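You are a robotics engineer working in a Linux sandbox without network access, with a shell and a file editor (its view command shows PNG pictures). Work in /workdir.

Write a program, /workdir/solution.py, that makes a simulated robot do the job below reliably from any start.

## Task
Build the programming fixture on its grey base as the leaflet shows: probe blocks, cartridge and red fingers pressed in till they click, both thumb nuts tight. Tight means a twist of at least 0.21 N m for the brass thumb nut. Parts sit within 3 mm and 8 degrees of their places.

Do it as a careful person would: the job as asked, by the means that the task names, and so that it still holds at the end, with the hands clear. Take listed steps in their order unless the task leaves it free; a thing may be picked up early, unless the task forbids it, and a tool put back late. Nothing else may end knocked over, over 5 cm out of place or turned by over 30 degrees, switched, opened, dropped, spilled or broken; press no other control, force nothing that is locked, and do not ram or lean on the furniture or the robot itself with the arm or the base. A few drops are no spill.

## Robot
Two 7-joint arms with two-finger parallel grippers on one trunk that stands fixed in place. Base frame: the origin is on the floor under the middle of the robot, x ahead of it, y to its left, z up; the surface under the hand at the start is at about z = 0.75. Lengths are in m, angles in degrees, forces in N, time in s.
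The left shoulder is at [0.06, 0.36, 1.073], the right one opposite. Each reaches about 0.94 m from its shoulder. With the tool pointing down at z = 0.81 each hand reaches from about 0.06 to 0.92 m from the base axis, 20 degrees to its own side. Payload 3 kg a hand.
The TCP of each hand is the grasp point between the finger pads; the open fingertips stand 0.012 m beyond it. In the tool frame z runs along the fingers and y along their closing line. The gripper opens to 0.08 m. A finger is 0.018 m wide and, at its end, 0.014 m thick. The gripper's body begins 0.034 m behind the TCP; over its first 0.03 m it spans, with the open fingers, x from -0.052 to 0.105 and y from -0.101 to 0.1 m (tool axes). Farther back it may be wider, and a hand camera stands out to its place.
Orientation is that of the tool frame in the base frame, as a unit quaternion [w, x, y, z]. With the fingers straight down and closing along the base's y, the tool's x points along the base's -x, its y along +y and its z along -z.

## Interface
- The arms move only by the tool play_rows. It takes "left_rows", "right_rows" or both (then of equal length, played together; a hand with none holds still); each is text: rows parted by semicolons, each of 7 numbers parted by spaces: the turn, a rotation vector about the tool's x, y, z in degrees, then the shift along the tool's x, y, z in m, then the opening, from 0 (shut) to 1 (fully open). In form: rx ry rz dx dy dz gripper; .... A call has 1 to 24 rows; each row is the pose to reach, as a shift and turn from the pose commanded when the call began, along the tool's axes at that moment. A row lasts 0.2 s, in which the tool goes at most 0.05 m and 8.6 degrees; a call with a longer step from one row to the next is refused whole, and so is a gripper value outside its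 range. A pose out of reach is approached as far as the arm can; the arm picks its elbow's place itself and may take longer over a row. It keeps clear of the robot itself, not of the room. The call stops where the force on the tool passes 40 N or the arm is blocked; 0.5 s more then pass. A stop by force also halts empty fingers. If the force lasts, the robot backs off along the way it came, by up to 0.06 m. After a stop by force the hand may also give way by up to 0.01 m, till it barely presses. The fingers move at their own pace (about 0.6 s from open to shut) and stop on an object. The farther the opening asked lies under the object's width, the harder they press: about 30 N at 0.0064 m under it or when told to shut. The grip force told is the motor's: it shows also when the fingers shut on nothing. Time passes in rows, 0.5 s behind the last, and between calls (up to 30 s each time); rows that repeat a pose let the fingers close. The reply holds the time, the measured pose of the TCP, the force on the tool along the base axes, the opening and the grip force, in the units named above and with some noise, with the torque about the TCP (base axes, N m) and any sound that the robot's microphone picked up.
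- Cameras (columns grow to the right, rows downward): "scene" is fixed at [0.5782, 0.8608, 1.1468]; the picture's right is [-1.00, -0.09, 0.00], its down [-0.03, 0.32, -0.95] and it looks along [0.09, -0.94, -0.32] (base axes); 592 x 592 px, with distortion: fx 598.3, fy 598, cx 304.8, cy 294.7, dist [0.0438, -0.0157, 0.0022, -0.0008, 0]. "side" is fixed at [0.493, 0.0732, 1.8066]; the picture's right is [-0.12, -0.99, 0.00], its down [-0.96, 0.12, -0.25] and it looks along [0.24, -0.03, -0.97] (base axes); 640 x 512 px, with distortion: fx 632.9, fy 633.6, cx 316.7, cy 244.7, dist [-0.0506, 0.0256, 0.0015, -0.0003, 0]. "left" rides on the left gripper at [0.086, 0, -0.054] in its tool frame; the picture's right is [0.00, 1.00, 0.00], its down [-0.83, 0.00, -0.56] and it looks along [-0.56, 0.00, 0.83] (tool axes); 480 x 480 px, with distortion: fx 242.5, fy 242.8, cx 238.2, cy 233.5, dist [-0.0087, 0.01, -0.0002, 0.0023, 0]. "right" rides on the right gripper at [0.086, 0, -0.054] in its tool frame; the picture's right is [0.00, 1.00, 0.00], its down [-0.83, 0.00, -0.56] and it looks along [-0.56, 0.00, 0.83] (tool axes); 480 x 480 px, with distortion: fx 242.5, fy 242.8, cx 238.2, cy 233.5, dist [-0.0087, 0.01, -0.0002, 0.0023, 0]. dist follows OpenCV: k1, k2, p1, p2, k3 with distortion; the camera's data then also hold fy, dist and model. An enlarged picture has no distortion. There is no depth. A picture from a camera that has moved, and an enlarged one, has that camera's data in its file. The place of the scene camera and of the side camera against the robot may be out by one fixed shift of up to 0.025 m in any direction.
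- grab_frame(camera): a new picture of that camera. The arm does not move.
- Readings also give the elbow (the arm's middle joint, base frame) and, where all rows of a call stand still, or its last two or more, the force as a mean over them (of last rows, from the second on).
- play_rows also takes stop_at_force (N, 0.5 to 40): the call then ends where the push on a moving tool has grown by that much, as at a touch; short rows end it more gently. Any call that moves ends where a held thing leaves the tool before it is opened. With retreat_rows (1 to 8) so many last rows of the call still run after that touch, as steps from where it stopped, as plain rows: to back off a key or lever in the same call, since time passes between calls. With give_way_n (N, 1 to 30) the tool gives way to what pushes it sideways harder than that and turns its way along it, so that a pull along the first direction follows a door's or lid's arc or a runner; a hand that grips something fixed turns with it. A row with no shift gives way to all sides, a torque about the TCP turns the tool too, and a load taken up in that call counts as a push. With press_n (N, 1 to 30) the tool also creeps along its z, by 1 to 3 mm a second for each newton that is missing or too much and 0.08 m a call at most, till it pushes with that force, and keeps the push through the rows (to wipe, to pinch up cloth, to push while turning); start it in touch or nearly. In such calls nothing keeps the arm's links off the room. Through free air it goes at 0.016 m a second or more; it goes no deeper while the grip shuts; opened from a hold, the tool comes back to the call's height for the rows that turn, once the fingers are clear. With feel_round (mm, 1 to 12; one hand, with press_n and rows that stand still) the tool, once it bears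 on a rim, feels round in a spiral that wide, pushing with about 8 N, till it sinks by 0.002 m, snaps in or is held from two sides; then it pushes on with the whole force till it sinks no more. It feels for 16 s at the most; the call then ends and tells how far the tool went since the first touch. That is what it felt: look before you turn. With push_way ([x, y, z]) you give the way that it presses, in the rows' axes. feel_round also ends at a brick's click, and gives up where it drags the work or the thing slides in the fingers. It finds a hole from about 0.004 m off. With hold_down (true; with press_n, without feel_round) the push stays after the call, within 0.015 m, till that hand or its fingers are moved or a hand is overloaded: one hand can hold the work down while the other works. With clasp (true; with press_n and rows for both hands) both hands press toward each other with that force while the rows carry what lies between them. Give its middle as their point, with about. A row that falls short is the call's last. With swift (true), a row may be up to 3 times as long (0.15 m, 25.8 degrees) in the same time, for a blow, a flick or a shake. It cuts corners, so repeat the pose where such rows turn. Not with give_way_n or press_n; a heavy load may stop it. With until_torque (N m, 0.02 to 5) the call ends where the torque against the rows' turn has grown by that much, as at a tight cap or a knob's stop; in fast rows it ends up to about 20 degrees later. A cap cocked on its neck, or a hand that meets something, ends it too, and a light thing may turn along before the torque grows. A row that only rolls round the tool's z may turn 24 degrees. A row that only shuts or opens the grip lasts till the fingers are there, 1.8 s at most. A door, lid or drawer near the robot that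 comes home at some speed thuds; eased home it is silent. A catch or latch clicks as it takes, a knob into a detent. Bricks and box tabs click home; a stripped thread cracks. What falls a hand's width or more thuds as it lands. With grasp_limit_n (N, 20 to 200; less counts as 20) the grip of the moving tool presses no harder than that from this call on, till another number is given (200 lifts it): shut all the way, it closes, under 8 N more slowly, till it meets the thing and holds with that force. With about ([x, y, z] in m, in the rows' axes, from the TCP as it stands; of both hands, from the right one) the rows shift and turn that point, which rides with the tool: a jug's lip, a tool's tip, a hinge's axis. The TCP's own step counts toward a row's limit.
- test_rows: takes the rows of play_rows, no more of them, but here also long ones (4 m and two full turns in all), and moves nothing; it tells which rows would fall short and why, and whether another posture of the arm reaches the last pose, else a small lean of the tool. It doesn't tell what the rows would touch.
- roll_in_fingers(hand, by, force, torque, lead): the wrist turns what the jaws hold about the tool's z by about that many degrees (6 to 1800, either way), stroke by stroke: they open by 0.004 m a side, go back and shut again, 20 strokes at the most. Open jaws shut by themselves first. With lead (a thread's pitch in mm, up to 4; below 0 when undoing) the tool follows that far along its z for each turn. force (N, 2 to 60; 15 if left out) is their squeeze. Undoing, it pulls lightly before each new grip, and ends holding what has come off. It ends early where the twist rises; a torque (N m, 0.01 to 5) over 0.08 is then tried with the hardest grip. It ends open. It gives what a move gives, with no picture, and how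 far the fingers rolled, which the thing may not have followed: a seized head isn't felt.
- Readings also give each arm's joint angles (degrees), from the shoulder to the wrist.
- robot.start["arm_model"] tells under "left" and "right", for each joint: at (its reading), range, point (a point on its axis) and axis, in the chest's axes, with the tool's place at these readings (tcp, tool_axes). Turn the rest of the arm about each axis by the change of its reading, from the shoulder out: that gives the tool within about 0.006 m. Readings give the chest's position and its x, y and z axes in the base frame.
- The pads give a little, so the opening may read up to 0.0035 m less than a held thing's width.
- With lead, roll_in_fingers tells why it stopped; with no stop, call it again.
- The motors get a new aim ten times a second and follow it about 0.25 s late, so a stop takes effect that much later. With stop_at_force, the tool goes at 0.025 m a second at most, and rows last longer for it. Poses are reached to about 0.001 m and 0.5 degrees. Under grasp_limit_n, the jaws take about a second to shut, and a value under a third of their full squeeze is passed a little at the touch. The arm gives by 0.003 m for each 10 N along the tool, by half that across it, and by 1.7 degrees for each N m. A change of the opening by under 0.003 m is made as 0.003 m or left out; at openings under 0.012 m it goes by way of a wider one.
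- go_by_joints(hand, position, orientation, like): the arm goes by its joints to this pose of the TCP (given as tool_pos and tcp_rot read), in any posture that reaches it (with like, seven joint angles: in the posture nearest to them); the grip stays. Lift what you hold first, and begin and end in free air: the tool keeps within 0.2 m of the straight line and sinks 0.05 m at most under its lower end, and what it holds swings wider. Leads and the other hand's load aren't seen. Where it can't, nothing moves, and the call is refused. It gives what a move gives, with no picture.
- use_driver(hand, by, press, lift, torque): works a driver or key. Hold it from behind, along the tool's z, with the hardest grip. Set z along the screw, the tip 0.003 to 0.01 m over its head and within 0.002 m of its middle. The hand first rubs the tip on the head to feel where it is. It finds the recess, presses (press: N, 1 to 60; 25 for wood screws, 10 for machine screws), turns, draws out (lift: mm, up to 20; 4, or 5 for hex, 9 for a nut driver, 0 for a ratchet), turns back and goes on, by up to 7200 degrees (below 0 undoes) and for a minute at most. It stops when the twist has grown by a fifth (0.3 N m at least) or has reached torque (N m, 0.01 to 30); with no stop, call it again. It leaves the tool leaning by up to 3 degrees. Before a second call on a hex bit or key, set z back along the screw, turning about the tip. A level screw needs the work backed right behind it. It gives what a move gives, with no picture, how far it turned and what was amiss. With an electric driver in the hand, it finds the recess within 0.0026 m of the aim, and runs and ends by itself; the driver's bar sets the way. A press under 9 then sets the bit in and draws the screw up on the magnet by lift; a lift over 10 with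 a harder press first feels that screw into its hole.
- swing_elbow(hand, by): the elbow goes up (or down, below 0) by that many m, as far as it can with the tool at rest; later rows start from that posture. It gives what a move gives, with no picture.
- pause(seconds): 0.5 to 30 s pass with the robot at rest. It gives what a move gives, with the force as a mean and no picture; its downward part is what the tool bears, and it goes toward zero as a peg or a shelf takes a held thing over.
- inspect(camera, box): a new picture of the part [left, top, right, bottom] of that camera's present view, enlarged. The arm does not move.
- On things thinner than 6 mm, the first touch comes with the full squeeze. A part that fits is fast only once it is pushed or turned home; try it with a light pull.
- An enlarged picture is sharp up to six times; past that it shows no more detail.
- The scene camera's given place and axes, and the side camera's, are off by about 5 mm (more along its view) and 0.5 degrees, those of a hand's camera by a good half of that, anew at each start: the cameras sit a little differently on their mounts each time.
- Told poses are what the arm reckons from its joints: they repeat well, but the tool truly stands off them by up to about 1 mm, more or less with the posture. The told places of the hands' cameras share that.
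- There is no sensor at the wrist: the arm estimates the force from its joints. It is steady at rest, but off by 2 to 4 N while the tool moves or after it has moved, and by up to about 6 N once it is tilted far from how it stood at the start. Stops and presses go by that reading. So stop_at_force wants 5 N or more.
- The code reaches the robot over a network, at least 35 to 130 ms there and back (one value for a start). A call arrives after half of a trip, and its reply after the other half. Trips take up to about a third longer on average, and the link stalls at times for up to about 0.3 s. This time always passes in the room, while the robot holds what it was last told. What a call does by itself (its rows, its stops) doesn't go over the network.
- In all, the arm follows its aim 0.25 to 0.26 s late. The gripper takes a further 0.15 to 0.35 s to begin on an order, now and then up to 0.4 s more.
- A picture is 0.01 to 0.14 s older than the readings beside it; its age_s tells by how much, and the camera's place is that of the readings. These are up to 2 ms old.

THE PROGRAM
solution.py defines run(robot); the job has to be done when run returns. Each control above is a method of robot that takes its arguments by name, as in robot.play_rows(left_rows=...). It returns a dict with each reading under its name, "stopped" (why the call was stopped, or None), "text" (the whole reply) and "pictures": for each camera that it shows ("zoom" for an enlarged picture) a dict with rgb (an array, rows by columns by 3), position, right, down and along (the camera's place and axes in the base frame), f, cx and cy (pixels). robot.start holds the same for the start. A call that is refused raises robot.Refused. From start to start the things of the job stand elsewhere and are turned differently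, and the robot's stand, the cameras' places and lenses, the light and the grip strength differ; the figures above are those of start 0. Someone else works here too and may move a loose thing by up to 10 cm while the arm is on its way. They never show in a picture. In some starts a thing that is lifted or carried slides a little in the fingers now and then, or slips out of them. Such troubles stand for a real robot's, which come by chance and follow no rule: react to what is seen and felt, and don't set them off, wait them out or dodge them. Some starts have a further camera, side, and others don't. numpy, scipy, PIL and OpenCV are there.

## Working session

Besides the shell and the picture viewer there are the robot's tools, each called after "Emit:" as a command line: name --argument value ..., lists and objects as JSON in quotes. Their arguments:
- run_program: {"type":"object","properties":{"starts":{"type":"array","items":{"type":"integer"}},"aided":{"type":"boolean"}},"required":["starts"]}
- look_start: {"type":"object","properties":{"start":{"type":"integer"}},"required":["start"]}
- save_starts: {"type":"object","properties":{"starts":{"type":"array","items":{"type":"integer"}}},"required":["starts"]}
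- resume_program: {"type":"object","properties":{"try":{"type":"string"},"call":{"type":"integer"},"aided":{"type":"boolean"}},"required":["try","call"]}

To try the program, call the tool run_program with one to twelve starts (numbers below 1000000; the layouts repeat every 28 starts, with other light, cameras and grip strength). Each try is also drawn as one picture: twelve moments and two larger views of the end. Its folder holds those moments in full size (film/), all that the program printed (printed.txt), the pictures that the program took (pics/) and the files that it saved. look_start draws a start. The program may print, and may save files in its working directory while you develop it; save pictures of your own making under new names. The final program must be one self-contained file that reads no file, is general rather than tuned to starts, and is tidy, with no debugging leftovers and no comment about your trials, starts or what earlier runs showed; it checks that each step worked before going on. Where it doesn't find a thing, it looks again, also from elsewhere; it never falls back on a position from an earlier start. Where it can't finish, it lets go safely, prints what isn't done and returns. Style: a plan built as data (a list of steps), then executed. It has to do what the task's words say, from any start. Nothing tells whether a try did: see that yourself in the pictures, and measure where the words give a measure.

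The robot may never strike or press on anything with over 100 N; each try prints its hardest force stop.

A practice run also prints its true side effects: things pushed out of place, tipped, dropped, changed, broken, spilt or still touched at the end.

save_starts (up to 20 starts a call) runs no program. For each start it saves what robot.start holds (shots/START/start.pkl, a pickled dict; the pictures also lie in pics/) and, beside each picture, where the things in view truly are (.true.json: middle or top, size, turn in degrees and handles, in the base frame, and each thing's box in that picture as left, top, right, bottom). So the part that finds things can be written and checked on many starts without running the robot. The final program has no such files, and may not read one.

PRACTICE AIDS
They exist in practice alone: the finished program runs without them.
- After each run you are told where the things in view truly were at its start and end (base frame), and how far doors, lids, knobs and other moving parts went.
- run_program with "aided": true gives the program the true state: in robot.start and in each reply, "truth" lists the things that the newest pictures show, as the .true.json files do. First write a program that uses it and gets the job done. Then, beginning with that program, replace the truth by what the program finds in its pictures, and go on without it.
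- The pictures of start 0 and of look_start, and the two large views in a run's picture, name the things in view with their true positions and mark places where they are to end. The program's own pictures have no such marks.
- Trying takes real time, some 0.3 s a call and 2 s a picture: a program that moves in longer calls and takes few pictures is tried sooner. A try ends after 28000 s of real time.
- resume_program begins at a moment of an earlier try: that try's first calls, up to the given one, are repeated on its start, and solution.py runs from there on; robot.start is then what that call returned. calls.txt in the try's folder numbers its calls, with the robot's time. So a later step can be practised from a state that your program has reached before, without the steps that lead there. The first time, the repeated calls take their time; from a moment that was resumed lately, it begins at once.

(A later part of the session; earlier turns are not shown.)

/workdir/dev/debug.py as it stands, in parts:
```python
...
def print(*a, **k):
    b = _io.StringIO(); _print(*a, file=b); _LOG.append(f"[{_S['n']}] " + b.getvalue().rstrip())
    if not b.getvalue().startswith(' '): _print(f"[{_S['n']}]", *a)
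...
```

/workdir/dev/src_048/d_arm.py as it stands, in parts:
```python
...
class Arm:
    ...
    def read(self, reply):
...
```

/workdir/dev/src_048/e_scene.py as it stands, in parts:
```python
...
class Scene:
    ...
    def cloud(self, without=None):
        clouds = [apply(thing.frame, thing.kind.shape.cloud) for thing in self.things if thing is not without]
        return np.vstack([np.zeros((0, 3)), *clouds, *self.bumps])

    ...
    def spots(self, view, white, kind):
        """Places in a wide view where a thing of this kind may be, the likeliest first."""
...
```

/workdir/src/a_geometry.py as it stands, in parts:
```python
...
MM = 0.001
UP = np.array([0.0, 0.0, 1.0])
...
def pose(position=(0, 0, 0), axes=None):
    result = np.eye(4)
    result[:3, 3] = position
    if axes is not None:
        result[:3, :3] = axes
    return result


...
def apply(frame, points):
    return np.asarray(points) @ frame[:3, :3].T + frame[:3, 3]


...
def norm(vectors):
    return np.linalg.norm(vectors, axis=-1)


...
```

```bash
cd /workdir && awk 'length>120{print FILENAME":"FNR": "$0}' src/*.py; grep -n "self.force" src/*.py; wc -l src/*.py; tail -60 src/g_job.py
```

```text
src/e_scene.py:122:         fine = np.vstack([apply(other.frame, other.kind.shape.fine_cloud) for other in self.things if other is not thing])
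src/f_grips.py:174:                     tool, around = pose(behind + length * way + height * UP) @ start, cloud if length else np.r_[cloud, body]
src/g_job.py:390:         return sorted(spots, key=lambda spot: norm(spot - base[:3, 3]) / 20 - min(norm((above - spot)[:, :2]).min(), 0.06))
src/d_arm.py:69:        self.force = np.array(reply[f"{self.side}_force"])
  173 src/a_geometry.py
  138 src/b_parts.py
  190 src/c_view.py
  166 src/d_arm.py
  297 src/e_scene.py
  180 src/f_grips.py
  513 src/g_job.py
 1657 total
        loose = [thing for thing in self.scene.all(step.kind) if not thing.step]
        if not loose:
            raise DeadEnd(f"no {step.kind.name} is to be found")
        for thing in loose:
            if step.finish not in ("press", "screw") and norm((thing.frame - self.seat(step))[:3, 3]) < 2 * MM:
                thing.step = step
                return
        thing, transfer, final = self.route(step, loose)
        if not transfer:
            return self.shove(thing)
        origin = thing.frame
        try:
            self.pick(thing, transfer)
            if final:
                self.insert(transfer.arm, step, transfer.goal)
            else:
                self.set_down(transfer.arm, transfer.goal)
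        finally:
            if transfer.arm.load:
                self.put_back(transfer.arm, origin)

    def undone(self):
        return [step for step in PLAN if not any(thing.step is step for thing in self.scene.things)]

    def pending(self):
        return [step for step in self.undone() if self.spent[step] < PATIENCE]

    def carry_out(self, step):
        """Works at a step till it is done, has failed too often or must wait for an earlier one."""
        self.scene.bumps = []
        while self.pending()[:1] == [step]:
            try:
                self.advance(step)
                self.spent[step] += 1
            except (Trouble, self.robot.Refused) as trouble:
                print(trouble)
                self.spent[step] += getattr(trouble, "cost", Trouble.cost)

    def build(self):
        """Takes the plan's steps in order, and goes back to one that has come undone."""
        while self.pending():
            step = self.pending()[0]
            self.carry_out(step)
            if step in self.undone() and step.finish in ("slide", "seat"):
                raise Trouble(f"the rest cannot be built without the {step.kind.name}")
            if step.kind in (PIN, BLACK_SLEEVE) and not self.scene.missing([PLATE]):
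                self.review_pins()
        self.review_pins()


def run(robot):
    job = Job(robot)
    for stages in ((job.prepare, job.build), (job.withdraw,)):
        try:
            for stage in stages:
                stage()
        except (Trouble, robot.Refused) as trouble:
            print(trouble)
    for step in job.undone():
        print(f"not done: {step.kind.name} at {step.place} mm on the {step.onto.name}")
```

```bash
cd /workdir && sed -n 112,130p src/e_scene.py; echo ------; sed -n 155,180p src/f_grips.py; echo ------; sed -n 378,392p src/g_job.py; echo -----; sed -n 55,80p src/d_arm.py; grep -n "\.force" src/*.py
```

```text
    def forget(self, thing):
        self.last_seen = np.array((*thing.middle[:2], self.table + 0.03))
        self.things = [other for other in self.things if other is not thing]

    def cloud(self, without=None):
        clouds = [apply(thing.frame, thing.kind.shape.cloud) for thing in self.things if thing is not without]
        return np.vstack([np.zeros((0, 3)), *clouds, *self.bumps])

    def surroundings(self, thing):
        """The cloud of points on all other things, made finer close to this one."""
        fine = np.vstack([apply(other.frame, other.kind.shape.fine_cloud) for other in self.things if other is not thing])
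        return np.vstack([self.cloud(thing), fine[norm(fine - thing.middle) < 0.04]])

    def look_at(self, arm, thing, margin, points=None):
        """An enlarged view of a thing that knows what else is in the way."""
        view = arm.look_at(apply(thing.frame, thing.kind.shape.corners) if points is None else points, margin)
        if arm.load:
            arm.load.frame = arm.tool @ arm.held
        view.blockers += [(other.frame, other.kind.shape.bulk, (0.5 if other is arm.load else -0.7) * MM)
------


def best_shove(arm, thing, cloud, table):
    """Two tool poses between which a fingertip pushes a thing toward the arm and into the open."""
    body, starts = apply(thing.frame, thing.kind.shape.cloud), list(fingertip_poses(arm.bearing(thing.middle)))
    cloud, level = near(cloud, thing.middle, PLATE), thing.middle[2] - 2 * MM
    walls, least, best = cloud[cloud[:, 2] > body[:, 2].min() + 7 * MM, :2], np.inf, None
    for stroke, heading in itertools.product((0.06, 0.03), range(0, 360, 15)):
        way = turn(z=heading)[0]
        track = thing.middle + np.linspace(0 * way, stroke * way, 6)
        room = norm(walls - track[:, None, :2]).min(axis=1, initial=0.04)
        worth = 3 * room - norm(track - arm.shoulder)
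        if room.min() < min(room[0], 0.012) - 2 * MM or worth[-1] < worth[0] + 0.015:
            continue
        behind = (*(track[0] + way * (((body - track[0]) @ way).min() - 0.013))[:2], level)
        for start in starts:
            cost = 1000 * (worth[0] - worth[-1])
            for length, height in ((0, 0), (stroke, 0), (stroke / 2, 0), (0, 0.02), (stroke, 0.02)):
                if cost < least:
                    tool, around = pose(behind + length * way + height * UP) @ start, cloud if length else np.r_[cloud, body]
                    cost += pose_cost(arm, tool, FULL_OPENING - SPARE, around, table) / 5
            if cost < least:
                least, best = cost, [pose(behind + length * way) @ start for length in (0, stroke)]
    return best


------
        self.confirm(arm, step, thing)
        if step.finish == "press" and not arm.clicked:
            raise Trouble(f"the {thing.kind.name} has popped out again")
        if not tight:
            raise Trouble(f"the {thing.kind.name} does not get tight")
        thing.step = step

    def free_spots(self, cloud, ys, height=0.0):
        """Points in rows along the base's front, the one with the most room round it first."""
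        base = self.scene.all(BASE)[0].frame
        spots = apply(base, [(x, y, height) for x in np.arange(-0.06, 0.09 if height else 0.3, 0.02) for y in ys])
        above = cloud[cloud[:, 2] > spots[0, 2] + 2 * MM]
        return sorted(spots, key=lambda spot: norm(spot - base[:3, 3]) / 20 - min(norm((above - spot)[:, :2]).min(), 0.06))

    def ways(self, step, thing):
-----
    def corrected(self, told, joints, errors):
        """Where the tool truly is if the joints' readings have these errors."""
        angles = joints - self.first_joints
        return displacement(self.hinges, angles + errors) @ inverse(displacement(self.hinges, angles)) @ told

    def locate(self, position, axes):
        self.told = pose(position, axes)
        self.tool = self.anchor @ self.corrected(self.told, self.joints, self.joint_errors)

    def read(self, reply):
        self.joints = np.array(reply[f"{self.side}_joint angles"])
        w, *vector = reply[f"{self.side}_tcp_rot"]
        self.locate(reply[f"{self.side}_tool_pos"], Rotation.from_quat([*vector, w]).as_matrix())
        self.opening = reply[f"{self.side}_opening"]
        self.force = np.array(reply[f"{self.side}_force"])
        for sound in re.findall(r"\b(snap|click|pop)\b", reply["text"]):
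            self.clicked = sound != "pop"
        return reply

    def wait(self):
        self.read(self.robot.pause(seconds=0.5))

    def bearing(self, position):
        return np.degrees(np.arctan2(*(position - self.shoulder)[1::-1]))

    def split(self, tool):
src/d_arm.py:69:        self.force = np.array(reply[f"{self.side}_force"])
```

```bash
cd /workdir && python3 - <<'EOF'
import re
def sub(path, old, new):
    s = open(path).read()
    assert s.count(old) == 1, (path, old, s.count(old))
    open(path, "w").write(s.replace(old, new))
sub("src/e_scene.py",
'''        fine = np.vstack([apply(other.frame, other.kind.shape.fine_cloud) for other in self.things if other is not thing])
''',
'''        others = [other for other in self.things if other is not thing]
        fine = np.vstack([apply(other.frame, other.kind.shape.fine_cloud) for other in others])
''')
sub("src/f_grips.py",
'''                    tool, around = pose(behind + length * way + height * UP) @ start, cloud if length else np.r_[cloud, body]
''',
'''                    tool = pose(behind + length * way + height * UP) @ start
                    around = cloud if length else np.r_[cloud, body]
''')
sub("src/g_job.py",
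'''        above = cloud[cloud[:, 2] > spots[0, 2] + 2 * MM]
        return sorted(spots, key=lambda spot: norm(spot - base[:3, 3]) / 20 - min(norm((above - spot)[:, :2]).min(), 0.06))
''',
'''        above = cloud[cloud[:, 2] > spots[0, 2] + 2 * MM, :2]
        return sorted(spots, key=lambda spot: norm(spot - base[:3, 3]) / 20 - min(norm(above - spot[:2]).min(), 0.06))
''')
sub("src/d_arm.py", '''        self.force = np.array(reply[f"{self.side}_force"])
''', "")
EOF
awk 'length>120{print FILENAME":"FNR": "$0}' src/*.py; cat src/g_job.py
```

```text
# ---------------------------------------------------------------- the job

LOOKOUTS = (("right", 0.68, -0.16, 1.0, 0, -5), ("left", 0.70, 0.32, 1.0, 0, -8), ("right", 0.60, -0.28, 0.96, 0, 5),
            ("left", 0.60, 0.10, 1.0, 0, 0), ("right", 0.72, -0.30, 0.96, 50, 0), ("left", 0.72, 0.38, 0.96, -50, 0))
STANCES = ((0, 70, 18, 0.13), (0, 20, 18, 0.13), (0, -30, 18, 0.13), (0, -80, 18, 0.13), (0, -130, 18, 0.13),
           (0, -50, 14, 0.2), (0, 0, 33, 0.17), (0, 0, 12, 0.11), (60, -70, 30, 0.16), (-60, 0, 30, 0.14),
           (-60, -90, 30, 0.16), (0, -90, 45, 0.2), (0, -120, 30, 0.12), (0, -30, 12, 0.11))
NUDGES = [np.zeros(3)] + [turn(z=137.5 * k) @ ((0.35 + 0.08 * k) * MM, 0, 0) for k in range(1, 13)]
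FIXED = (0.02,) * 6
ON_POSTS = (0.003, 0.003, 1, 1, 1, 0.003)
ROCKING = (5, 0.01, 0.5, 1, 1, 0.5)
IN_GRIP = (0.5, 5, 0.5, 2, 0.5, 2)
PATIENCE = 24    # what the attempts at one step may cost in all
TORQUE = 0.3
PITCH = 1.25 * MM


class Job:
    def __init__(self, robot):
        self.robot = robot
        self.arms = {side: Arm(robot, side) for side in ("right", "left")}
        self.scene = Scene()
        self.busy = None
        self.spent = dict.fromkeys(PLAN, 0)
        self.holes = []    # the parts taken from the rack, as they stood there

    # ---- moving about

    def park(self, arm):
        aside = arm.shoulder + (0.6, 0.17 * arm.outward, -0.07)
        if arm.wound_up:
            self.travel(arm, pose(aside + (-0.1, -0.03, 0.04), tool_axes(0)))
            arm.unwind(aside)
        self.travel(arm, pose(aside, tool_axes(0)))

    def withdraw(self):
        for arm in self.arms.values():
            self.park(arm)

    def use(self, arm):
        """Gives an arm the table to itself."""
        if self.busy not in (None, arm):
            self.park(self.busy)
        self.busy = arm
        if arm.wound_up:
            self.park(arm)
        return arm

    def travel(self, arm, goal):
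        """Goes to a pose by a level way that passes over everything."""
        start = arm.tool
        if norm((goal - start)[:2, 3]) < 4 * MM and norm(rotvec(goal[:3, :3].T @ start[:3, :3])) < 4:
            return arm.move(goal, 0.015)
        cloud = self.scene.cloud(arm.load)
        line = np.linspace(start[:2, 3], goal[:2, 3], 20)
        aside = norm(cloud[:, None, :2] - line).min(axis=1)
        hanging = [(fingers_at(FULL_OPENING)[0].corners, 0.06), (HAND_CORNERS, 0.13)]
        if arm.load:
            corners = apply(arm.held, arm.load.kind.shape.corners)
            hanging.append((corners, norm(corners).max() + 0.015))
        level = max(cloud[aside < radius, 2].max(initial=self.scene.table) - (corners @ end[2, :3]).min() + 0.012
                    for corners, radius in hanging for end in (start, goal))
        if start[2, 3] < level - 3 * MM:
            arm.move(raised(start, level - start[2, 3]), 0.02)
        arm.move(raised(goal, max(level - goal[2, 3], 0)))
        if goal[2, 3] < level:
            arm.move(goal, 0.015)

    # ---- looking

    def overlooks(self, point, kind):
        """Arms and poses from which to look down at a thing at a point from several sides."""
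        point, cloud, stands = np.array((*point[:2], self.scene.table + 0.03)), self.scene.cloud(), []
        arm = min(self.arms.values(), key=lambda arm: norm(arm.shoulder - point) - 0.06 * (arm is self.busy))
        for roll in (0, 100, -70):
            for lean in range(0, 50, 5):
                axes = tool_axes(arm.bearing(point), lean)
                tool = pose(point - (0.12 if kind.small else 0.24) * axes[:, 2], axes @ turn(z=roll * arm.outward))
                if arm.slack(tool) > 0.012 and clearance(tool, FULL_OPENING, cloud, self.scene.table) > 0.01:
                    stands.append((arm, tool))
                    break
        return stands

    def take_stand(self, arm, tool, opening=FULL_OPENING):
        arm.grip = opening / FULL_OPENING
        self.travel(self.use(arm), tool)
        if arm.wound_up:
            self.travel(self.use(arm), tool)
        arm.wait()
        return arm

    def search(self, kinds):
        """Looks for what is missing: round where a thing was last seen, then all over the table."""
        scene = self.scene
        stands = [(self.arms[side], pose((x, y, z), tool_axes(yaw, lean))) for side, x, y, z, yaw, lean in LOOKOUTS]
        if scene.last_seen is not None and scene.missing(kinds):
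            stands = self.overlooks(scene.last_seen, kinds[0]) + stands
        faint = []
        for stand in stands:
            for thing in scene.survey(self.take_stand(*stand), kinds) if scene.missing(kinds) else []:
                eye, others = thing.doubt.camera[:3, 3], self.overlooks(thing.middle, thing.kind)
                if others and scene.missing([thing.kind]) and scene.possible(thing):
                    other = max(others, key=lambda other: norm(apply(other[1], TOLD_MOUNT[:3, 3]) - eye))
                    share = scene.verify(self.take_stand(*other), thing)
                    if share > 0.6:
                        scene.admit(thing)
                    elif share > 0.42:
                        faint.append((share, thing))
        for _, thing in sorted(faint, key=lambda entry: -entry[0]):
            scene.admit(thing)

    def calibrate(self, arm):
        """Finds the errors of the arm's camera and joints, and the base, from all round its contacts."""
        contacts = apply(self.scene.all(BASE)[0].frame, np.vstack([CONTACTS, CONTACTS * (1, -1, 1)]))
        sightings = []
        for side, roll, lean, distance in STANCES:
            point = contacts.mean(axis=0)
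            axes = tool_axes(arm.bearing(point) - side * arm.outward, lean)
            arm.move(pose(point - distance * axes[:, 2], axes @ turn(z=-roll * arm.outward)))
            arm.wait()
            view = arm.look_at(contacts, 0.013)
            pixels = contact_pixels(view, contacts[0, 2])
            if pixels is not None:
                sightings.append(Sighting(view, pixels, arm.told, arm.joints))
                contacts = view.on_plane(pixels, contacts[0])
        solution = sightings and solve_arm(arm, sightings, self.scene.table)
        if not solution:
            raise Trouble("the base's contacts are not to be seen clearly")
        arm.mount, arm.joint_errors, base = solution
        return base

    def prepare(self):
        self.withdraw()
        self.search([BASE])
        if self.scene.missing([BASE]):
            raise Trouble("the grey base is not to be found")
        frames = [self.calibrate(self.use(arm)) for arm in self.arms.values()]
        for arm, frame in zip(self.arms.values(), frames):
            arm.anchor = frames[0] @ inverse(frame)
            arm.wait()
        self.scene.all(BASE)[0].frame, self.scene.table = frames[0], frames[0][2, 3]
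        self.search(KINDS)

    def seat(self, step):
        return self.scene.all(step.onto)[0].frame @ pose(np.array(step.place) * MM)

    def check_load(self, arm):
        """Makes sure that the part is still in the fingers, and notes where it has slid to."""
        thing, shape = arm.load, arm.load.kind.shape
        thing.frame = arm.tool @ arm.held
        if arm.opening < min(thing.kind.widths) * MM - 5 * MM:
            arm.load = None
            self.scene.forget(thing)
            raise Trouble(f"the {thing.kind.name} slipped out of the fingers")
        view = self.scene.look_at(arm, thing, 10 * MM)
        _, unmoved = fit([view], shape, thing.frame, FIXED, reaches=(3,))
        fits = [fit([view], shape, thing.frame, IN_GRIP, pivot=arm.tool, reaches=(14, 9, 6, 4, 3))]
        if fits[0][1] < 0.85:
            guesses = [arm.tool @ pose(axes=turn(y=pitch)) @ arm.held for pitch in range(-45, 46, 3)]
            guess = match(view, shape, guesses, 8 * MM, np.cross(arm.tool[:3, 1], UP))
            fits.append(fit([view], shape, guess, IN_GRIP, pivot=arm.tool, reaches=(14, 9, 6, 4, 3)))
        frame, share = max(fits, key=lambda result: result[1])
        if share > max(unmoved + 0.15, 0.5) or not thing.kind.period and share > max(unmoved - 0.02, 0.9):
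            thing.frame, arm.held = frame, inverse(arm.tool) @ frame

    # ---- taking and setting down

    def pick(self, thing, transfer):
        arm, kind = transfer.arm, thing.kind
        fingertips = apply(thing.frame @ transfer.grasp, fingers_at(0)[0].corners)[:, 2].min()
        over = apply(thing.frame, kind.shape.corners)[:, 2].max() - fingertips
        self.take_stand(arm, raised(thing.frame @ transfer.grasp, over + 0.035), transfer.width + SPARE)
        views = []
        for height in (over + 4 * MM, 1 * MM, 0):
            arm.wait()
            views = self.scene.measure(arm, thing, 5 * MM if not views else 2 * MM, views)
            if not views:
                self.scene.forget(thing)
                raise Trouble(f"the {kind.name} is no longer where it was")
            tool = thing.frame @ transfer.grasp
            if height and arm.glide(raised(tool, height), 5 * MM, stop_at_force=9) and (arm.tool - tool)[2, 3] > 3 * MM:
                pads = np.vstack([pad.surface(4 * MM) for pad in fingers_at(arm.opening)[::2]])
                self.scene.bumps.append(apply(arm.tool, pads[pads[:, 2] > 11 * MM]))
                self.scene.forget(thing)
                raise Trouble(f"the fingers met something on their way to the {kind.name}")
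        arm.settle(thing.frame @ transfer.grasp, tolerance=0.45 * MM)
        if any(rack.covers(thing.middle) for rack in self.scene.all(RACK)) and tilt_of(thing.frame) < 1:
            self.holes.append(Thing(kind, thing.frame))
        arm.set_opening(0)
        least = transfer.width if tilt_of(thing.frame) < 40 else min(kind.widths) * MM
        if not least - 4 * MM < arm.opening < transfer.width + 2 * MM:
            arm.set_opening(arm.opening + SPARE)
            self.scene.forget(thing)
            raise Trouble(f"the fingers missed the {kind.name}")
        self.scene.measure(arm, thing, MM)
        arm.load, arm.held = thing, inverse(arm.tool) @ thing.frame
        stopped = arm.glide(raised(arm.tool, (kind.shank + 8) * MM), 4 * MM, stop_at_force=20)
        self.check_load(arm)
        if stopped:
            self.release(arm, thing.frame)
            raise Trouble(f"the {kind.name} is stuck")

    def hover(self, arm, goal, height):
        """Carries the part to a height over its goal."""
        self.travel(arm, raised(goal, height) @ inverse(arm.held))
        arm.wait()
        self.check_load(arm)

    def lower(self, arm, goal, rims, end, nudges, leeway=2.2):
        """Lowers the part past each rim to a height (mm) over its goal, and tells whether it got there."""
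        half = arm.load.kind.shape.size[0] / 2 if arm.load.kind.period else 0
        ends = np.unique([(-half, 0, 0), (half, 0, 0)], axis=0)
        stages = MM * np.array([*np.add(rims, 2.5), end - 0.5])
        for top, bottom in zip(stages, stages[1:]):
            for nudge in nudges:
                aim = pose(nudge + top * UP) @ goal @ inverse(arm.held)
                if not reachable(arm, raised(aim, bottom - top), self.scene.cloud(arm.load), self.scene.table):
                    raise Trouble(f"the {arm.load.kind.name} has turned too far in the fingers")
                arm.settle(aim, apply(arm.held, ends), 0.2 * MM + half / 600)
                arm.glide(raised(arm.tool, aim[2, 3] - arm.tool[2, 3] + bottom - top), 1.2 * MM, stop_at_force=7)
                self.check_load(arm)
                height = (apply(arm.load.frame, ends) - apply(goal, ends))[:, 2].max()
                if height < bottom + leeway * MM:
                    break
                arm.move(raised(arm.tool, 2 * MM))
            else:
                return False
        return True

    def release(self, arm, frame):
        arm.set_opening(arm.opening + SPARE)
        arm.load.frame, arm.load = frame, None
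        arm.move(raised(arm.tool, 0.045), 0.01)
        arm.wait()

    def set_down(self, arm, goal):
        shank = arm.load.kind.shank * (tilt_of(goal) < 10)
        self.hover(arm, goal, (shank + 13) * MM)
        self.lower(arm, goal, (shank + 1,), shank / 2, NUDGES if shank else NUDGES[:2])
        thing = arm.load
        self.release(arm, goal)
        if tilt_of(goal) > 10:
            self.scene.forget(thing)

    # ---- fitting

    def aim(self, arm, step, goal):
        """The step's place as the arm sees it from close by, with the part turned as in the goal."""
        if step.onto is not BASE:
            holder = self.scene.all(step.onto)[0]
            self.travel(arm, raised(goal, (step.rims[0] + 50) * MM) @ inverse(arm.held))
            arm.wait()
            view = self.scene.look_at(arm, holder, 0.06, goal[:3, 3] + step.rims[0] * MM * UP)
            guess = match(view, holder.kind.shape, [holder.frame], 2 * MM)
            frame, share = fit([view], holder.kind.shape, guess, ON_POSTS, reaches=(14, 9, 6, 4, 3))
            if share < 0.5:
                self.scene.forget(holder)
                raise Trouble(f"the {holder.kind.name} is not in its place")
            holder.frame = frame
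        seat = self.seat(step)
        spin = yaw_of(goal) - yaw_of(seat)
        return seat @ pose(axes=turn(z=spin - wrap(spin, step.kind.period) if step.kind.period else spin))

    def enter(self, arm, step, goal):
        self.hover(arm, goal, (step.rims[0] + 12) * MM)
        if not self.lower(arm, goal, step.rims, step.end, NUDGES, 3.3 if step.finish == "press" else 2.2):
            raise Trouble(f"the {arm.load.kind.name} does not go down into its place")

    def lies_level(self, arm, plate):
        """Whether the plate, which rocks on its sleeves, is not being pushed down on one side."""
        view = self.scene.look_at(arm, plate, 6 * MM)
        guesses = [plate.frame @ turned_about(np.array([0, -9 * MM * np.sign(angle), 0]), turn(x=angle))
                   for angle in (0, -4, 4, -9, 9)]
        fits = [fit([view], plate.kind.shape, guess, ROCKING, pivot=plate.frame) for guess in guesses]
        if tilt_of(max(fits, key=lambda result: result[1])[0]) > 1.5:
            return False
        plate.frame, _ = fit([view], plate.kind.shape, plate.frame, ON_POSTS)
        return True

    def find_hole(self, arm, step, goal):
        """Enters a pin anew till its tip no longer bears on the plate."""
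        for nudge in NUDGES:
            if self.lies_level(arm, self.scene.all(step.onto)[0]):
                return
            arm.move(raised(arm.tool, 10 * MM), MM)
            self.enter(arm, step, pose(nudge) @ self.aim(arm, step, goal))
        raise Trouble(f"the {arm.load.kind.name} does not find its hole")

    def ease_in(self, arm, step, goal):
        """Lowers a pin till its head all but touches the plate; straight down, so as not to shake the other pins."""
        self.find_hole(arm, step, goal)
        plate, hole, tip = self.scene.all(step.onto)[0], self.seat(step)[:3, 3], (arm.tool @ arm.held)[:3, 3]
        sight = tip - apply(arm.tool, arm.mount[:3, 3])
        tip += sight * ((hole - tip)[:2] @ sight[:2]) / (sight[:2] @ sight[:2])
        seated = arm.tool[2, 3] - (tip - hole)[2]
        for _ in range(16):
            gap = arm.tool[2, 3] - seated
            if gap < 1.15 * MM or arm.glide(raised(arm.tool, -max(gap - 2 * MM, 0.4 * MM)), 1.2 * MM, stop_at_force=7):
                break
        for _ in range(5):
            arm.wait()
            if self.lies_level(arm, plate):
                return
            arm.move(raised(arm.tool, 0.6 * MM))

    def press(self, arm):
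        """Presses the part in till it clicks, and eases off. The push leans inward, since the arm gives outward."""
        for force in (27, 30, 30):
            way = turn(z=arm.bearing(arm.tool[:3, 3])) @ (-0.27, 0, -0.96)
            for push in (force, 5):
                arm.play([np.eye(4)] * 10, press_n=push, push_way=(way @ arm.tool[:3, :3]).tolist())
            if arm.clicked:
                return
            arm.set_opening(arm.opening + SPARE)
            arm.set_opening(0)
        raise Trouble(f"the {arm.load.kind.name} does not click in")

    def screw(self, arm, goal):
        """Runs the nut down its post, stroke by stroke, till three short strokes have met the full twist."""
        opening, lowest = arm.opening + SPARE + 2 * MM, goal[2, 3] + arm.held[2, 3]
        height, stops = arm.tool[2, 3], 0
        for _ in range(24):
            arm.set_opening(opening)
            start = pose((*goal[:2, 3], height), tool_axes(arm.bearing(goal[:3, 3]) - 40 * arm.outward + 120))
            arm.move(start)
            arm.settle(start, tolerance=0.5 * MM)
            arm.set_opening(0)
            angle = 60 if stops else 240
            sink = min(PITCH * angle / 360, height - lowest)
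            rows = [pose((0, 0, share * sink), turn(z=share * angle)) for share in np.linspace(0, 1, 13)[1:]]
            stopped = arm.play(rows, until_torque=TORQUE if stops else TORQUE + 0.1)["stopped"]
            height -= sink
            stops += "torque" in str(stopped) and height < lowest + MM
            if stops > 3:
                return True
        return False

    def sits(self, arm, thing):
        """Whether a part is seen where it should be."""
        shape, view = thing.kind.shape, self.scene.look_at(arm, thing, 6 * MM)
        frame, share = fit([view], shape, match(view, shape, [thing.frame], 2 * MM), (0.1, 0.1, 1, 1, 1, 0.3))
        return share > 0.45 and apart(shape, frame, thing.frame) < 2.6 * MM

    def confirm(self, arm, step, thing):
        """Looks whether the part sits in its place; if not, notes where it hangs or that it is lost."""
        if self.sits(arm, thing) or step.finish == "press" and arm.clicked:
            return
        goal, shape = thing.frame, thing.kind.shape
        heights = np.arange(0, step.rims[0] + 2, 2) * MM
        view = self.scene.look_at(arm, thing, 6 * MM, apply(goal, shape.corners) + heights[[0, -1], None, None] * UP)
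        guess = match(view, shape, [raised(goal, height) for height in heights], 2 * MM)
        thing.frame, share = fit([view], shape, guess, (3, 3, 1, 1, 1, 3), reaches=(14, 9, 6, 4, 3))
        if share < 0.5:
            self.scene.forget(thing)
        raise Trouble(f"the {thing.kind.name} does not sit in its place")

    def review_pins(self):
        """Looks from above whether the pins are still in: a jolt of the plate can throw them out."""
        pins, arm = [pin for pin in self.scene.all(PIN) if pin.step], self.busy
        if pins:
            position = self.scene.all(BASE)[0].frame[:3, 3] + (0, 0.05 * arm.outward, 0.17)
            self.take_stand(arm, pose(position, tool_axes(-90 * arm.outward)))
        for pin in pins:
            if not self.sits(arm, pin):
                print(f"a {pin.kind.name} has left its hole")
                self.scene.forget(pin)

    def insert(self, arm, step, goal):
        thing, arm.clicked = arm.load, False
        goal = self.aim(arm, step, goal)
        self.enter(arm, step, goal)
        if step.finish == "press":
            self.press(arm)
        if step.finish == "ease":
            self.ease_in(arm, step, goal)
        tight = step.finish != "screw" or self.screw(arm, goal)
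        self.release(arm, goal)
        self.confirm(arm, step, thing)
        if step.finish == "press" and not arm.clicked:
            raise Trouble(f"the {thing.kind.name} has popped out again")
        if not tight:
            raise Trouble(f"the {thing.kind.name} does not get tight")
        thing.step = step

    def free_spots(self, cloud, ys, height=0.0):
        """Points in rows along the base's front, the one with the most room round it first."""
        base = self.scene.all(BASE)[0].frame
        spots = apply(base, [(x, y, height) for x in np.arange(-0.06, 0.09 if height else 0.3, 0.02) for y in ys])
        above = cloud[cloud[:, 2] > spots[0, 2] + 2 * MM, :2]
        return sorted(spots, key=lambda spot: norm(spot - base[:3, 3]) / 20 - min(norm(above - spot[:2]).min(), 0.06))

    def ways(self, step, thing):
        """The series of transfers that would bring a part to its place, by way of the table if need be."""
        kind, cloud, table = step.kind, self.scene.cloud(thing), self.scene.table
        last = functools.partial(best_transfer, kind=kind, goal=self.seat(step), cloud=cloud, table=table,
                                 upright=step.finish == "screw", height=step.end * MM * (step.finish == "slide"))
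        ways = [[last(arm, start=thing.frame)] for arm in self.arms.values()]
        if kind.small and not kind.shank:
            spot = pose(self.free_spots(cloud, (-0.13, -0.15, -0.17))[0], self.seat(step)[:3, :3])
            ways += [[best_transfer(giver, kind, thing.frame, spot, cloud, table), last(taker, start=spot)]
                     for giver, taker in itertools.product(self.arms.values(), repeat=2)]
        return ways

    def righting(self, thing):
        """The next transfer toward standing a fallen part up: in the rack or on the base's front edge."""
        cloud = self.scene.surroundings(thing)
        holes = [hole.frame[:3, 3] for hole in self.holes if hole.kind is thing.kind and self.scene.possible(hole)]
        ledges, spots = self.free_spots(cloud, (-0.055,), 0.03)[:3], self.free_spots(cloud, (-0.17, -0.2))
        return best_righting(list(self.arms.values()), thing, holes, ledges, spots, cloud, self.scene.table)

    def route(self, step, loose):
        """The loose part that suits a step best, its next transfer if it has one, and whether that is its last."""
        base, options = self.scene.all(BASE)[0], []
        for thing in loose:
            ways = self.ways(step, thing) if tilt_of(thing.frame) < 40 else []
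            found = [(sum(transfer.cost + 3 for transfer in way), way[0], len(way) == 1) for way in ways]
            if not any(np.isfinite(cost) for cost, _, _ in found):
                transfer = self.righting(thing)
                found = [(transfer.cost + 10, transfer, False)]
            options += [(cost - 200 * base.covers(thing.middle), thing, *rest) for cost, *rest in found]
        cost, thing, transfer, final = min(options, key=lambda option: option[0])
        return thing, transfer if np.isfinite(cost) else None, final

    def shove(self, thing):
        """Pushes a fallen part that the fingers cannot get round into the open."""
        self.scene.forget(thing)
        self.scene.bumps = []
        arm = min(self.arms.values(), key=lambda arm: norm(arm.shoulder - thing.middle))
        stroke = best_shove(arm, thing, self.scene.cloud(), self.scene.table)
        if not stroke:
            raise DeadEnd(f"no hand can get at the {thing.kind.name}")
        start, end = stroke
        self.take_stand(arm, raised(start, 0.05))
        if not arm.glide(start, 5 * MM, stop_at_force=9):
            arm.glide(end, 3 * MM, stop_at_force=9)
        arm.move(raised(arm.tool, 0.05), 0.01)

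    def put_back(self, arm, origin):
        """Returns a part that is still in the fingers to where it was taken from."""
        try:
            arm.set_opening(0)
            self.check_load(arm)
            self.set_down(arm, origin)
        except Trouble as trouble:
            print(trouble)
            if arm.load:
                arm.glide(raised(arm.tool, -0.12), 3 * MM, stop_at_force=7)
                self.scene.forget(arm.load)
                self.release(arm, origin)

    def advance(self, step):
        """Finds a part for a step and brings it one transfer nearer to its place."""
        self.search([step.kind])
        loose = [thing for thing in self.scene.all(step.kind) if not thing.step]
        if not loose:
            raise DeadEnd(f"no {step.kind.name} is to be found")
        for thing in loose:
            if step.finish not in ("press", "screw") and norm((thing.frame - self.seat(step))[:3, 3]) < 2 * MM:
                thing.step = step
                return
        thing, transfer, final = self.route(step, loose)
        if not transfer:
            return self.shove(thing)
        origin = thing.frame
        try:
            self.pick(thing, transfer)
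            if final:
                self.insert(transfer.arm, step, transfer.goal)
            else:
                self.set_down(transfer.arm, transfer.goal)
        finally:
            if transfer.arm.load:
                self.put_back(transfer.arm, origin)

    def undone(self):
        return [step for step in PLAN if not any(thing.step is step for thing in self.scene.things)]

    def pending(self):
        return [step for step in self.undone() if self.spent[step] < PATIENCE]

    def carry_out(self, step):
        """Works at a step till it is done, has failed too often or must wait for an earlier one."""
        self.scene.bumps = []
        while self.pending()[:1] == [step]:
            try:
                self.advance(step)
                self.spent[step] += 1
            except (Trouble, self.robot.Refused) as trouble:
                print(trouble)
                self.spent[step] += getattr(trouble, "cost", Trouble.cost)

    def build(self):
        """Takes the plan's steps in order, and goes back to one that has come undone."""
        while self.pending():
            step = self.pending()[0]
            self.carry_out(step)
            if step in self.undone() and step.finish in ("slide", "seat"):
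                raise Trouble(f"the rest cannot be built without the {step.kind.name}")
            if step.kind in (PIN, BLACK_SLEEVE) and not self.scene.missing([PLATE]):
                self.review_pins()
        self.review_pins()


def run(robot):
    job = Job(robot)
    for stages in ((job.prepare, job.build), (job.withdraw,)):
        try:
            for stage in stages:
                stage()
        except (Trouble, robot.Refused) as trouble:
            print(trouble)
    for step in job.undone():
        print(f"not done: {step.kind.name} at {step.place} mm on the {step.onto.name}")
```

```bash
cd /workdir && python3 - <<'EOF'
def sub(path, old, new):
    s = open(path).read()
    assert s.count(old) == 1, (path, old, s.count(old))
    open(path, "w").write(s.replace(old, new))
sub("src/g_job.py",
'''                stage()
        except (Trouble, robot.Refused) as trouble:
            print(trouble)
''',
'''                stage()
        except Exception as trouble:    # whatever ends the work, the hands are still to be taken away
            print(trouble)
''')
EOF
grep -n "def norm" -A3 src/a_geometry.py; python3 dev/build.py; python3 -m pyflakes solution.py 2>&1 | head; python3 -c "import ast;ast.parse(open('solution.py').read())"; wc solution.py; sed -n 1,320p solution.py
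```

```text
82:def norm(vectors):
83-    return np.linalg.norm(vectors, axis=-1)
84-
85-
python3.13: No module named pyflakes
 1658 10277 84058 solution.py
"""Builds the programming fixture shown on the leaflet, with two arms and their hand cameras.

The gold contacts on the base locate it and calibrate both cameras. Then PLAN is worked through:
each part is found by its colour, measured by fitting its outline, taken with a grip that is
within reach and clear of its neighbours, measured again in the fingers, put home and checked.
A part that has been moved or has slipped out is searched for and, if it has fallen over, stood
up again. Lengths are in m, angles in degrees, and poses are 4 x 4 matrices in the base frame.
"""
import copy
import functools
import itertools
import re
from dataclasses import dataclass

import cv2
import numpy as np
from scipy import ndimage
from scipy.optimize import least_squares
from scipy.spatial import ConvexHull
from scipy.spatial.transform import Rotation

MM = 0.001
UP = np.array([0.0, 0.0, 1.0])


class Trouble(Exception):
    """A step did not go as it should."""
    cost = 2


class DeadEnd(Trouble):
    """Trouble that another attempt is unlikely to cure."""
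    cost = 7


# ---------------------------------------------------------------- geometry

def pose(position=(0, 0, 0), axes=None):
    result = np.eye(4)
    result[:3, 3] = position
    if axes is not None:
        result[:3, :3] = axes
    return result


def turn(x=0.0, y=0.0, z=0.0):
    return Rotation.from_rotvec([x, y, z], degrees=True).as_matrix()


def rotvec(axes):
    return Rotation.from_matrix(axes).as_rotvec(degrees=True)


def inverse(frame):
    return pose(-frame[:3, :3].T @ frame[:3, 3], frame[:3, :3].T)


def apply(frame, points):
    return np.asarray(points) @ frame[:3, :3].T + frame[:3, 3]


def turned_about(point, axes):
    return pose(point - axes @ point, axes)


def raised(frame, height):
    return pose(height * UP) @ frame


def yaw_of(frame):
    return np.degrees(np.arctan2(-frame[0, 1], frame[1, 1]))


def tilt_of(frame):
    return np.degrees(np.arccos(np.clip(frame[2, 2], -1, 1)))


def wrap(angle, period=360.0):
    return (angle + period / 2) % period - period / 2


def norm(vectors):
    return np.linalg.norm(vectors, axis=-1)


def tool_axes(yaw, lean=0.0):
    """Fingers down and the camera facing along yaw; a lean swings the fingertips that way too."""
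    return turn(z=yaw) @ turn(y=180 - lean)


def subdivide(starts, ends, counts):
    """Points spread evenly over line segments, and the segment that each lies on."""
    index = np.repeat(np.arange(len(counts)), counts)
    share = (np.arange(len(index)) - (np.cumsum(counts) - counts)[index] + 0.5) / counts[index]
    return starts[index] + share[:, None] * (ends - starts)[index], index


class Solid:
    """A convex body, given by its corners in mm."""

    def __init__(self, corners):
        self.corners = np.array(corners, float) * MM
        self.planes = np.unique(ConvexHull(self.corners).equations.round(6), axis=0)

    def distance(self, points):
        return (points @ self.planes[:, :3].T + self.planes[:, 3]).max(axis=-1)

    def hides(self, eye, points, grow):
        """Which points the body, grown by a margin, covers for an eye."""
        height = self.planes[:, :3] @ eye + self.planes[:, 3] - grow
        rate = (points - eye) @ self.planes[:, :3].T + 1e-12
        crossing = -height / rate
        enters = np.where(rate < 0, crossing, 0).max(axis=1).clip(min=0)
        leaves = np.where(rate > 0, crossing, 1).min(axis=1).clip(max=1)
        return enters < leaves

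    def contour(self, eye):
        """The corners, in order, that bound the body as an eye sees it."""
        normal = self.planes[(self.planes @ (*eye, 1)).argmax(), :3]
        rays = self.corners - eye
        flat = np.delete(rays / (rays @ normal).clip(max=-1e-6)[:, None], abs(normal).argmax(), axis=1)
        return self.corners[cv2.convexHull(np.ascontiguousarray(flat, np.float32), returnPoints=False)[:, 0]]

    def surface(self, spacing):
        """A cloud of points on the body's surface."""
        low, high = self.corners.min(axis=0), self.corners.max(axis=0)
        ticks = [np.linspace(a, b, int((b - a) / spacing) + 2) for a, b in zip(low, high)]
        grid = np.stack(np.meshgrid(*ticks), axis=-1).reshape(-1, 3)
        heights = grid @ self.planes[:, :3].T + self.planes[:, 3]
        depth = heights.max(axis=1)
        points = grid - depth[:, None] * self.planes[heights.argmax(axis=1), :3]
        return points[(abs(depth) < spacing / 2) & (self.distance(points) < 0.3 * MM)]


def ring(radius, z, x=0.0, y=0.0):
    angles = np.linspace(0, 2 * np.pi, 36, endpoint=False)
    return np.c_[x + radius * np.cos(angles), y + radius * np.sin(angles), np.full(36, z)]


def oblong(length, width, z, x=0.0, y=0.0):
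    return np.array([(x + a * length / 2, y + b * width / 2, z)
                     for a, b in ((-1, -1), (1, -1), (1, 1), (-1, 1))])


def box(xs, ys, zs, rounding=0.0):
    corners = np.array(list(itertools.product(xs, ys, zs)), float)
    inward = np.sign(corners.mean(axis=0) - corners) * rounding
    ways = [np.array(way) / norm(way) for way in itertools.product((0, 1), repeat=3) if any(way)]
    return Solid(np.unique(np.vstack([corners + inward * (1 - way) for way in ways]), axis=0))


def lathe(*profile, x=0.0, y=0.0):
    return Solid(np.vstack([ring(radius, z, x, y) for radius, z in profile]))


class Shape:
    """Convex solids, the outlines (in mm) on their flat faces, and trimmings that are only in the way."""

    def __init__(self, solids, outlines=(), trimmings=()):
        self.solids, self.bulk = solids, [*solids, *trimmings]
        self.outlines = [np.array(outline, float) * MM for outline in outlines]
        self.corners = np.vstack([solid.corners for solid in solids])
        low, high = self.corners.min(axis=0), self.corners.max(axis=0)
        self.middle, self.size = (low + high) / 2, high - low
        self.facings = [np.sign(outline[0] - self.middle) * (np.ptp(outline, axis=0) == 0) for outline in self.outlines]
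        self.cloud = np.vstack([solid.surface(np.clip(np.ptp(solid.corners[:, 0]) / 8, 3 * MM, 7 * MM))
                                for solid in self.bulk])

    def fine_cloud(self):
        return np.vstack([solid.surface(2 * MM) for solid in self.bulk])


# ---------------------------------------------------------------- the parts and the plan

@dataclass(eq=False)
class Kind:
    """A kind of thing. Its frame lies under its middle, with x along its length. Sizes in mm."""
    name: str
    shape: Shape
    colour: tuple = None     # ranges of hue, saturation and brightness against the table's
    count: int = 1
    period: float = 0        # the turn after which it looks the same; 0 for round things
    widths: tuple = ()       # between the fingers: across it and, if that is possible, along it
    offsets: tuple = (0,)    # where along it the fingers may take it
    fingertips: float = 0    # how high on it the fingertips stay
    shank: float = 0         # how much of it hangs in a hole
    tilts: tuple = (15, 30, 45, 60, 75, 90)    # at which it may lie after a fall
    marks: tuple = ()        # lines that cross fine detail (probes, print) only if it is the right way up

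    @property
    def small(self):
        return self.shape.size.max() < 0.1

    def resting(self, axes, point):
        """Its pose when it is turned to these axes and lies on a point."""
        return pose(point - (*(axes @ self.shape.middle)[:2], (self.shape.corners @ axes[2]).min()), axes)

    def tumbles(self):
        """The ways in which it may have come to lie after a fall."""
        return [turn(z=yaw) @ turn(*tilt * axis) for tilt in self.tilts for axis in np.eye(2)[not self.period:]
                for yaw in range(0, 360 if tilt % 180 else 1, 10 if self.small else 3)]


def sleeve_shape(height):
    return Shape([lathe((9, 0), (9, height))], [ring(radius, z) for radius in (9, 4.5) for z in (0, height)])


POSTS = (-82, 82)
STATIONS = (-32, 32)
CLAMPS = (-116, 116)
PIN_HOLES = ((-23, 20), (41, 20), (-41, -20), (23, -20))
RAIL_HEIGHT = 16 * MM
RACK_HOLES = (-100, -60, -20, 20, 60, 100)
STRIPS = ((-32, 0, 3.154), (32, 0, 3.154), (0, 48, 3.839))
CONTACTS = MM * np.array([(x + (k - 3.5) * pitch, y, 30.4) for x, y, pitch in STRIPS for k in range(8)])
BLUE = ((200, 235), (0.4, 1), (0.35, 2))

BASE = Kind("grey base", Shape(
    [box((-105, 105), (-70, 70), (0, 30), 2)]
    + [lathe((4, 30), (4, 97), (3, 98.3), x=x) for x in POSTS],
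    [ring(3, 98.3, x) for x in POSTS],
    [box((x - 22, x + 22), (-15, 15), (30, 35)) for x in STATIONS] + [box((-26, 26), (36, 60), (30, 35))]
    + [solid for x in CLAMPS for solid in (box((x - 12, x + 12), (-12, 12), (0, 2)), lathe((5, 2), (5, 5.5), x=x))]),
    ((-60, 300), (0, 0.3), (0.05, 0.7)), period=180)
TRAY = Kind("blue tray", Shape([box((-110, 110), (-142, 142), (0, 4))]), BLUE, period=180)
RACK = Kind("blue rack", Shape(
    [box((-122, 122), (-22, 22), (3, 30)), box((-122, 122), (-35, 35), (0, 3))], [oblong(244, 44, 30)]),
    BLUE, period=180)
BLOCK = Kind("probe block", Shape([box((-18, 18), (-11, 11), (0, 16), 1.4)], [], [box((-6, 6), (-1, 1), (16, 24))]),
             ((15, 33), (0.4, 1), (0.25, 1.4)), 2, 180, (22, 36), fingertips=7, marks=[((-7, 0, 21), (7, 0, 21))])
CARTRIDGE = Kind("cartridge", Shape(
    [box((-22, 22), (-8, 8), (0, 30), 1.4)], [oblong(35.4, 15.1, y, y=15)[:, [0, 2, 1]] for y in (-8.1, 8.1)]),
    ((100, 155), (0.25, 1), (0.2, 2)), 1, 180, (16, 44), fingertips=17,
    marks=[((8.3 * side, -8.1 * side, 12), (8.3 * side, -8.1 * side, 18)) for side in (-1, 1)])
WHITE_SLEEVE = Kind("white sleeve", sleeve_shape(14), None, 2, 0, (18,), fingertips=3.5)
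BLACK_SLEEVE = Kind("black sleeve", sleeve_shape(24), ((-60, 300), (0, 1), (0, 0.33)), 2, 0, (18,), fingertips=11)
PLATE = Kind("nest plate", Shape(
    [box((-96, 96), (-28, 28), (0.55, 5.85), 0.1)],
    [ring(4.75, 5.85, x) for x in POSTS] + [oblong(38.2, 24.2, 5.85, x) for x in STATIONS]
    + [ring(2.76, 5.85, x, y) for x, y in PIN_HOLES]),
    ((25, 75), (0.1, 0.35), (0.85, 2)), 1, 180, (56,), (-42, -38, 0, 38, 42), fingertips=-5,
    tilts=(5, 12, 20, 30))
BAR = Kind("pressure bar", Shape(
    [box((-96, 96), (-15, 15), (0, 8))],
    [oblong(192, 30, 8)] + [ring(4.7, 8, x) for x in POSTS] + [ring(4.27, 8, x) for x in STATIONS]),
    ((18, 38), (0.5, 1), (0.5, 2)), 1, 180, (30,), (-30, -15, 0, 15, 30), fingertips=-4, tilts=(5, 12, 20, 30))
PIN = Kind("locating pin", Shape(
    [lathe((4.5, 8), (4.5, 16.3), (3, 20)), lathe((1.7, 0), (2.5, 1), (2.5, 8))],
    [ring(3, 20), ring(4.5, 8), ring(1.7, 0)]),
    None, 4, 0, (9,), fingertips=10.3, shank=8, tilts=(0, 93, 180))
NUT = Kind("thumb nut", Shape(
    [lathe((13.5, 5), (13.5, 15)), lathe((8, 0), (8, 5))],
    [ring(13.5, 15), ring(4.3, 15), ring(13.5, 5), ring(8, 0), ring(4.3, 0)]),
    ((35, 58), (0.3, 1), (0.25, 2)), 2, 0, (28,), fingertips=3.5, tilts=tuple(range(15, 181, 15)))
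FINGER = Kind("red finger", Shape(
    [lathe((7.1, 25), (8, 25.9), (8, 36.1), (7.1, 37)), lathe((1.5, 0), (4, 6), (4, 25))]),
    ((-20, 12), (0.45, 1), (0.25, 2)), 2, 0, (16,), fingertips=26.5, shank=25, tilts=(78, 90, 180))
KINDS = (BASE, RACK, TRAY, PLATE, BAR, BLOCK, CARTRIDGE, NUT, FINGER, BLACK_SLEEVE, WHITE_SLEEVE, PIN)


@dataclass(eq=False)
class Step:
    """One part to fit. Sizes in mm."""
    kind: Kind
    onto: Kind
    place: tuple     # in the frame of what it goes onto
    rims: tuple      # the heights over its place at which it passes an edge that may catch it
    finish: str      # press, slide (down a post), seat, ease or screw

    @property
    def end(self):
        """The height to which the part is lowered. A sleeve is let go before the post meets the palm."""
        slide = max(self.rims[0] - self.kind.fingertips - 37, 2)
        return {"press": 0.7, "seat": 0, "ease": 6.3, "screw": 7, "slide": slide}[self.finish]


PLAN = (
    [Step(BLOCK, BASE, (x, 0, 30), (6,), "press") for x in STATIONS]
    + [Step(CARTRIDGE, BASE, (0, 48, 30), (6,), "press")]
    + [Step(WHITE_SLEEVE, BASE, (x, 0, 30), (68.3, 51), "slide") for x in POSTS]
    + [Step(PLATE, BASE, (0, 0, 44), (54.3, 37, 2), "seat")]
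    + [Step(PIN, PLATE, (x, y, -2), (8,), "ease") for x, y in PIN_HOLES]
    + [Step(BLACK_SLEEVE, BASE, (x, 0, 50), (48.3, 31), "slide") for x in POSTS]
    + [Step(BAR, BASE, (0, 0, 74), (24.3, 7), "seat")]
    + [Step(NUT, BASE, (x, 0, 82), (16.3,), "screw") for x in POSTS]
    + [Step(FINGER, BAR, (x, 0, -17), (25,), "press") for x in STATIONS]
)


@dataclass(eq=False)
class Thing:
    kind: Kind
    frame: np.ndarray
    step: Step = None    # the step that fitted it
    doubt: object = None    # the one view that has shown it so far, if it lies in an unusual way

    @property
    def middle(self):
        return apply(self.frame, self.kind.shape.middle)

    def covers(self, point):
        """Whether a point lies over or under the thing's main body."""
        return (abs(apply(inverse(self.frame), point)) < self.kind.shape.solids[0].corners.max(axis=0))[:2].all()

    def holds(self, point):
        """Whether a point lies well inside the thing."""
        depth = -self.kind.shape.solids[0].distance(apply(inverse(self.frame), point))
        return depth > 1.5 * MM or norm(point - self.middle) < 6 * MM


# ---------------------------------------------------------------- pictures

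class View:
    """A hand camera's picture, with the camera's pose and the bodies that may hide things in it."""

    def __init__(self, picture, camera, blockers=()):
        self.rgb = np.asarray(picture["rgb"], np.float32)
        self.camera, self.blockers = camera, list(blockers)
        self.focal = np.array([picture["f"], picture.get("fy", picture["f"])])
```

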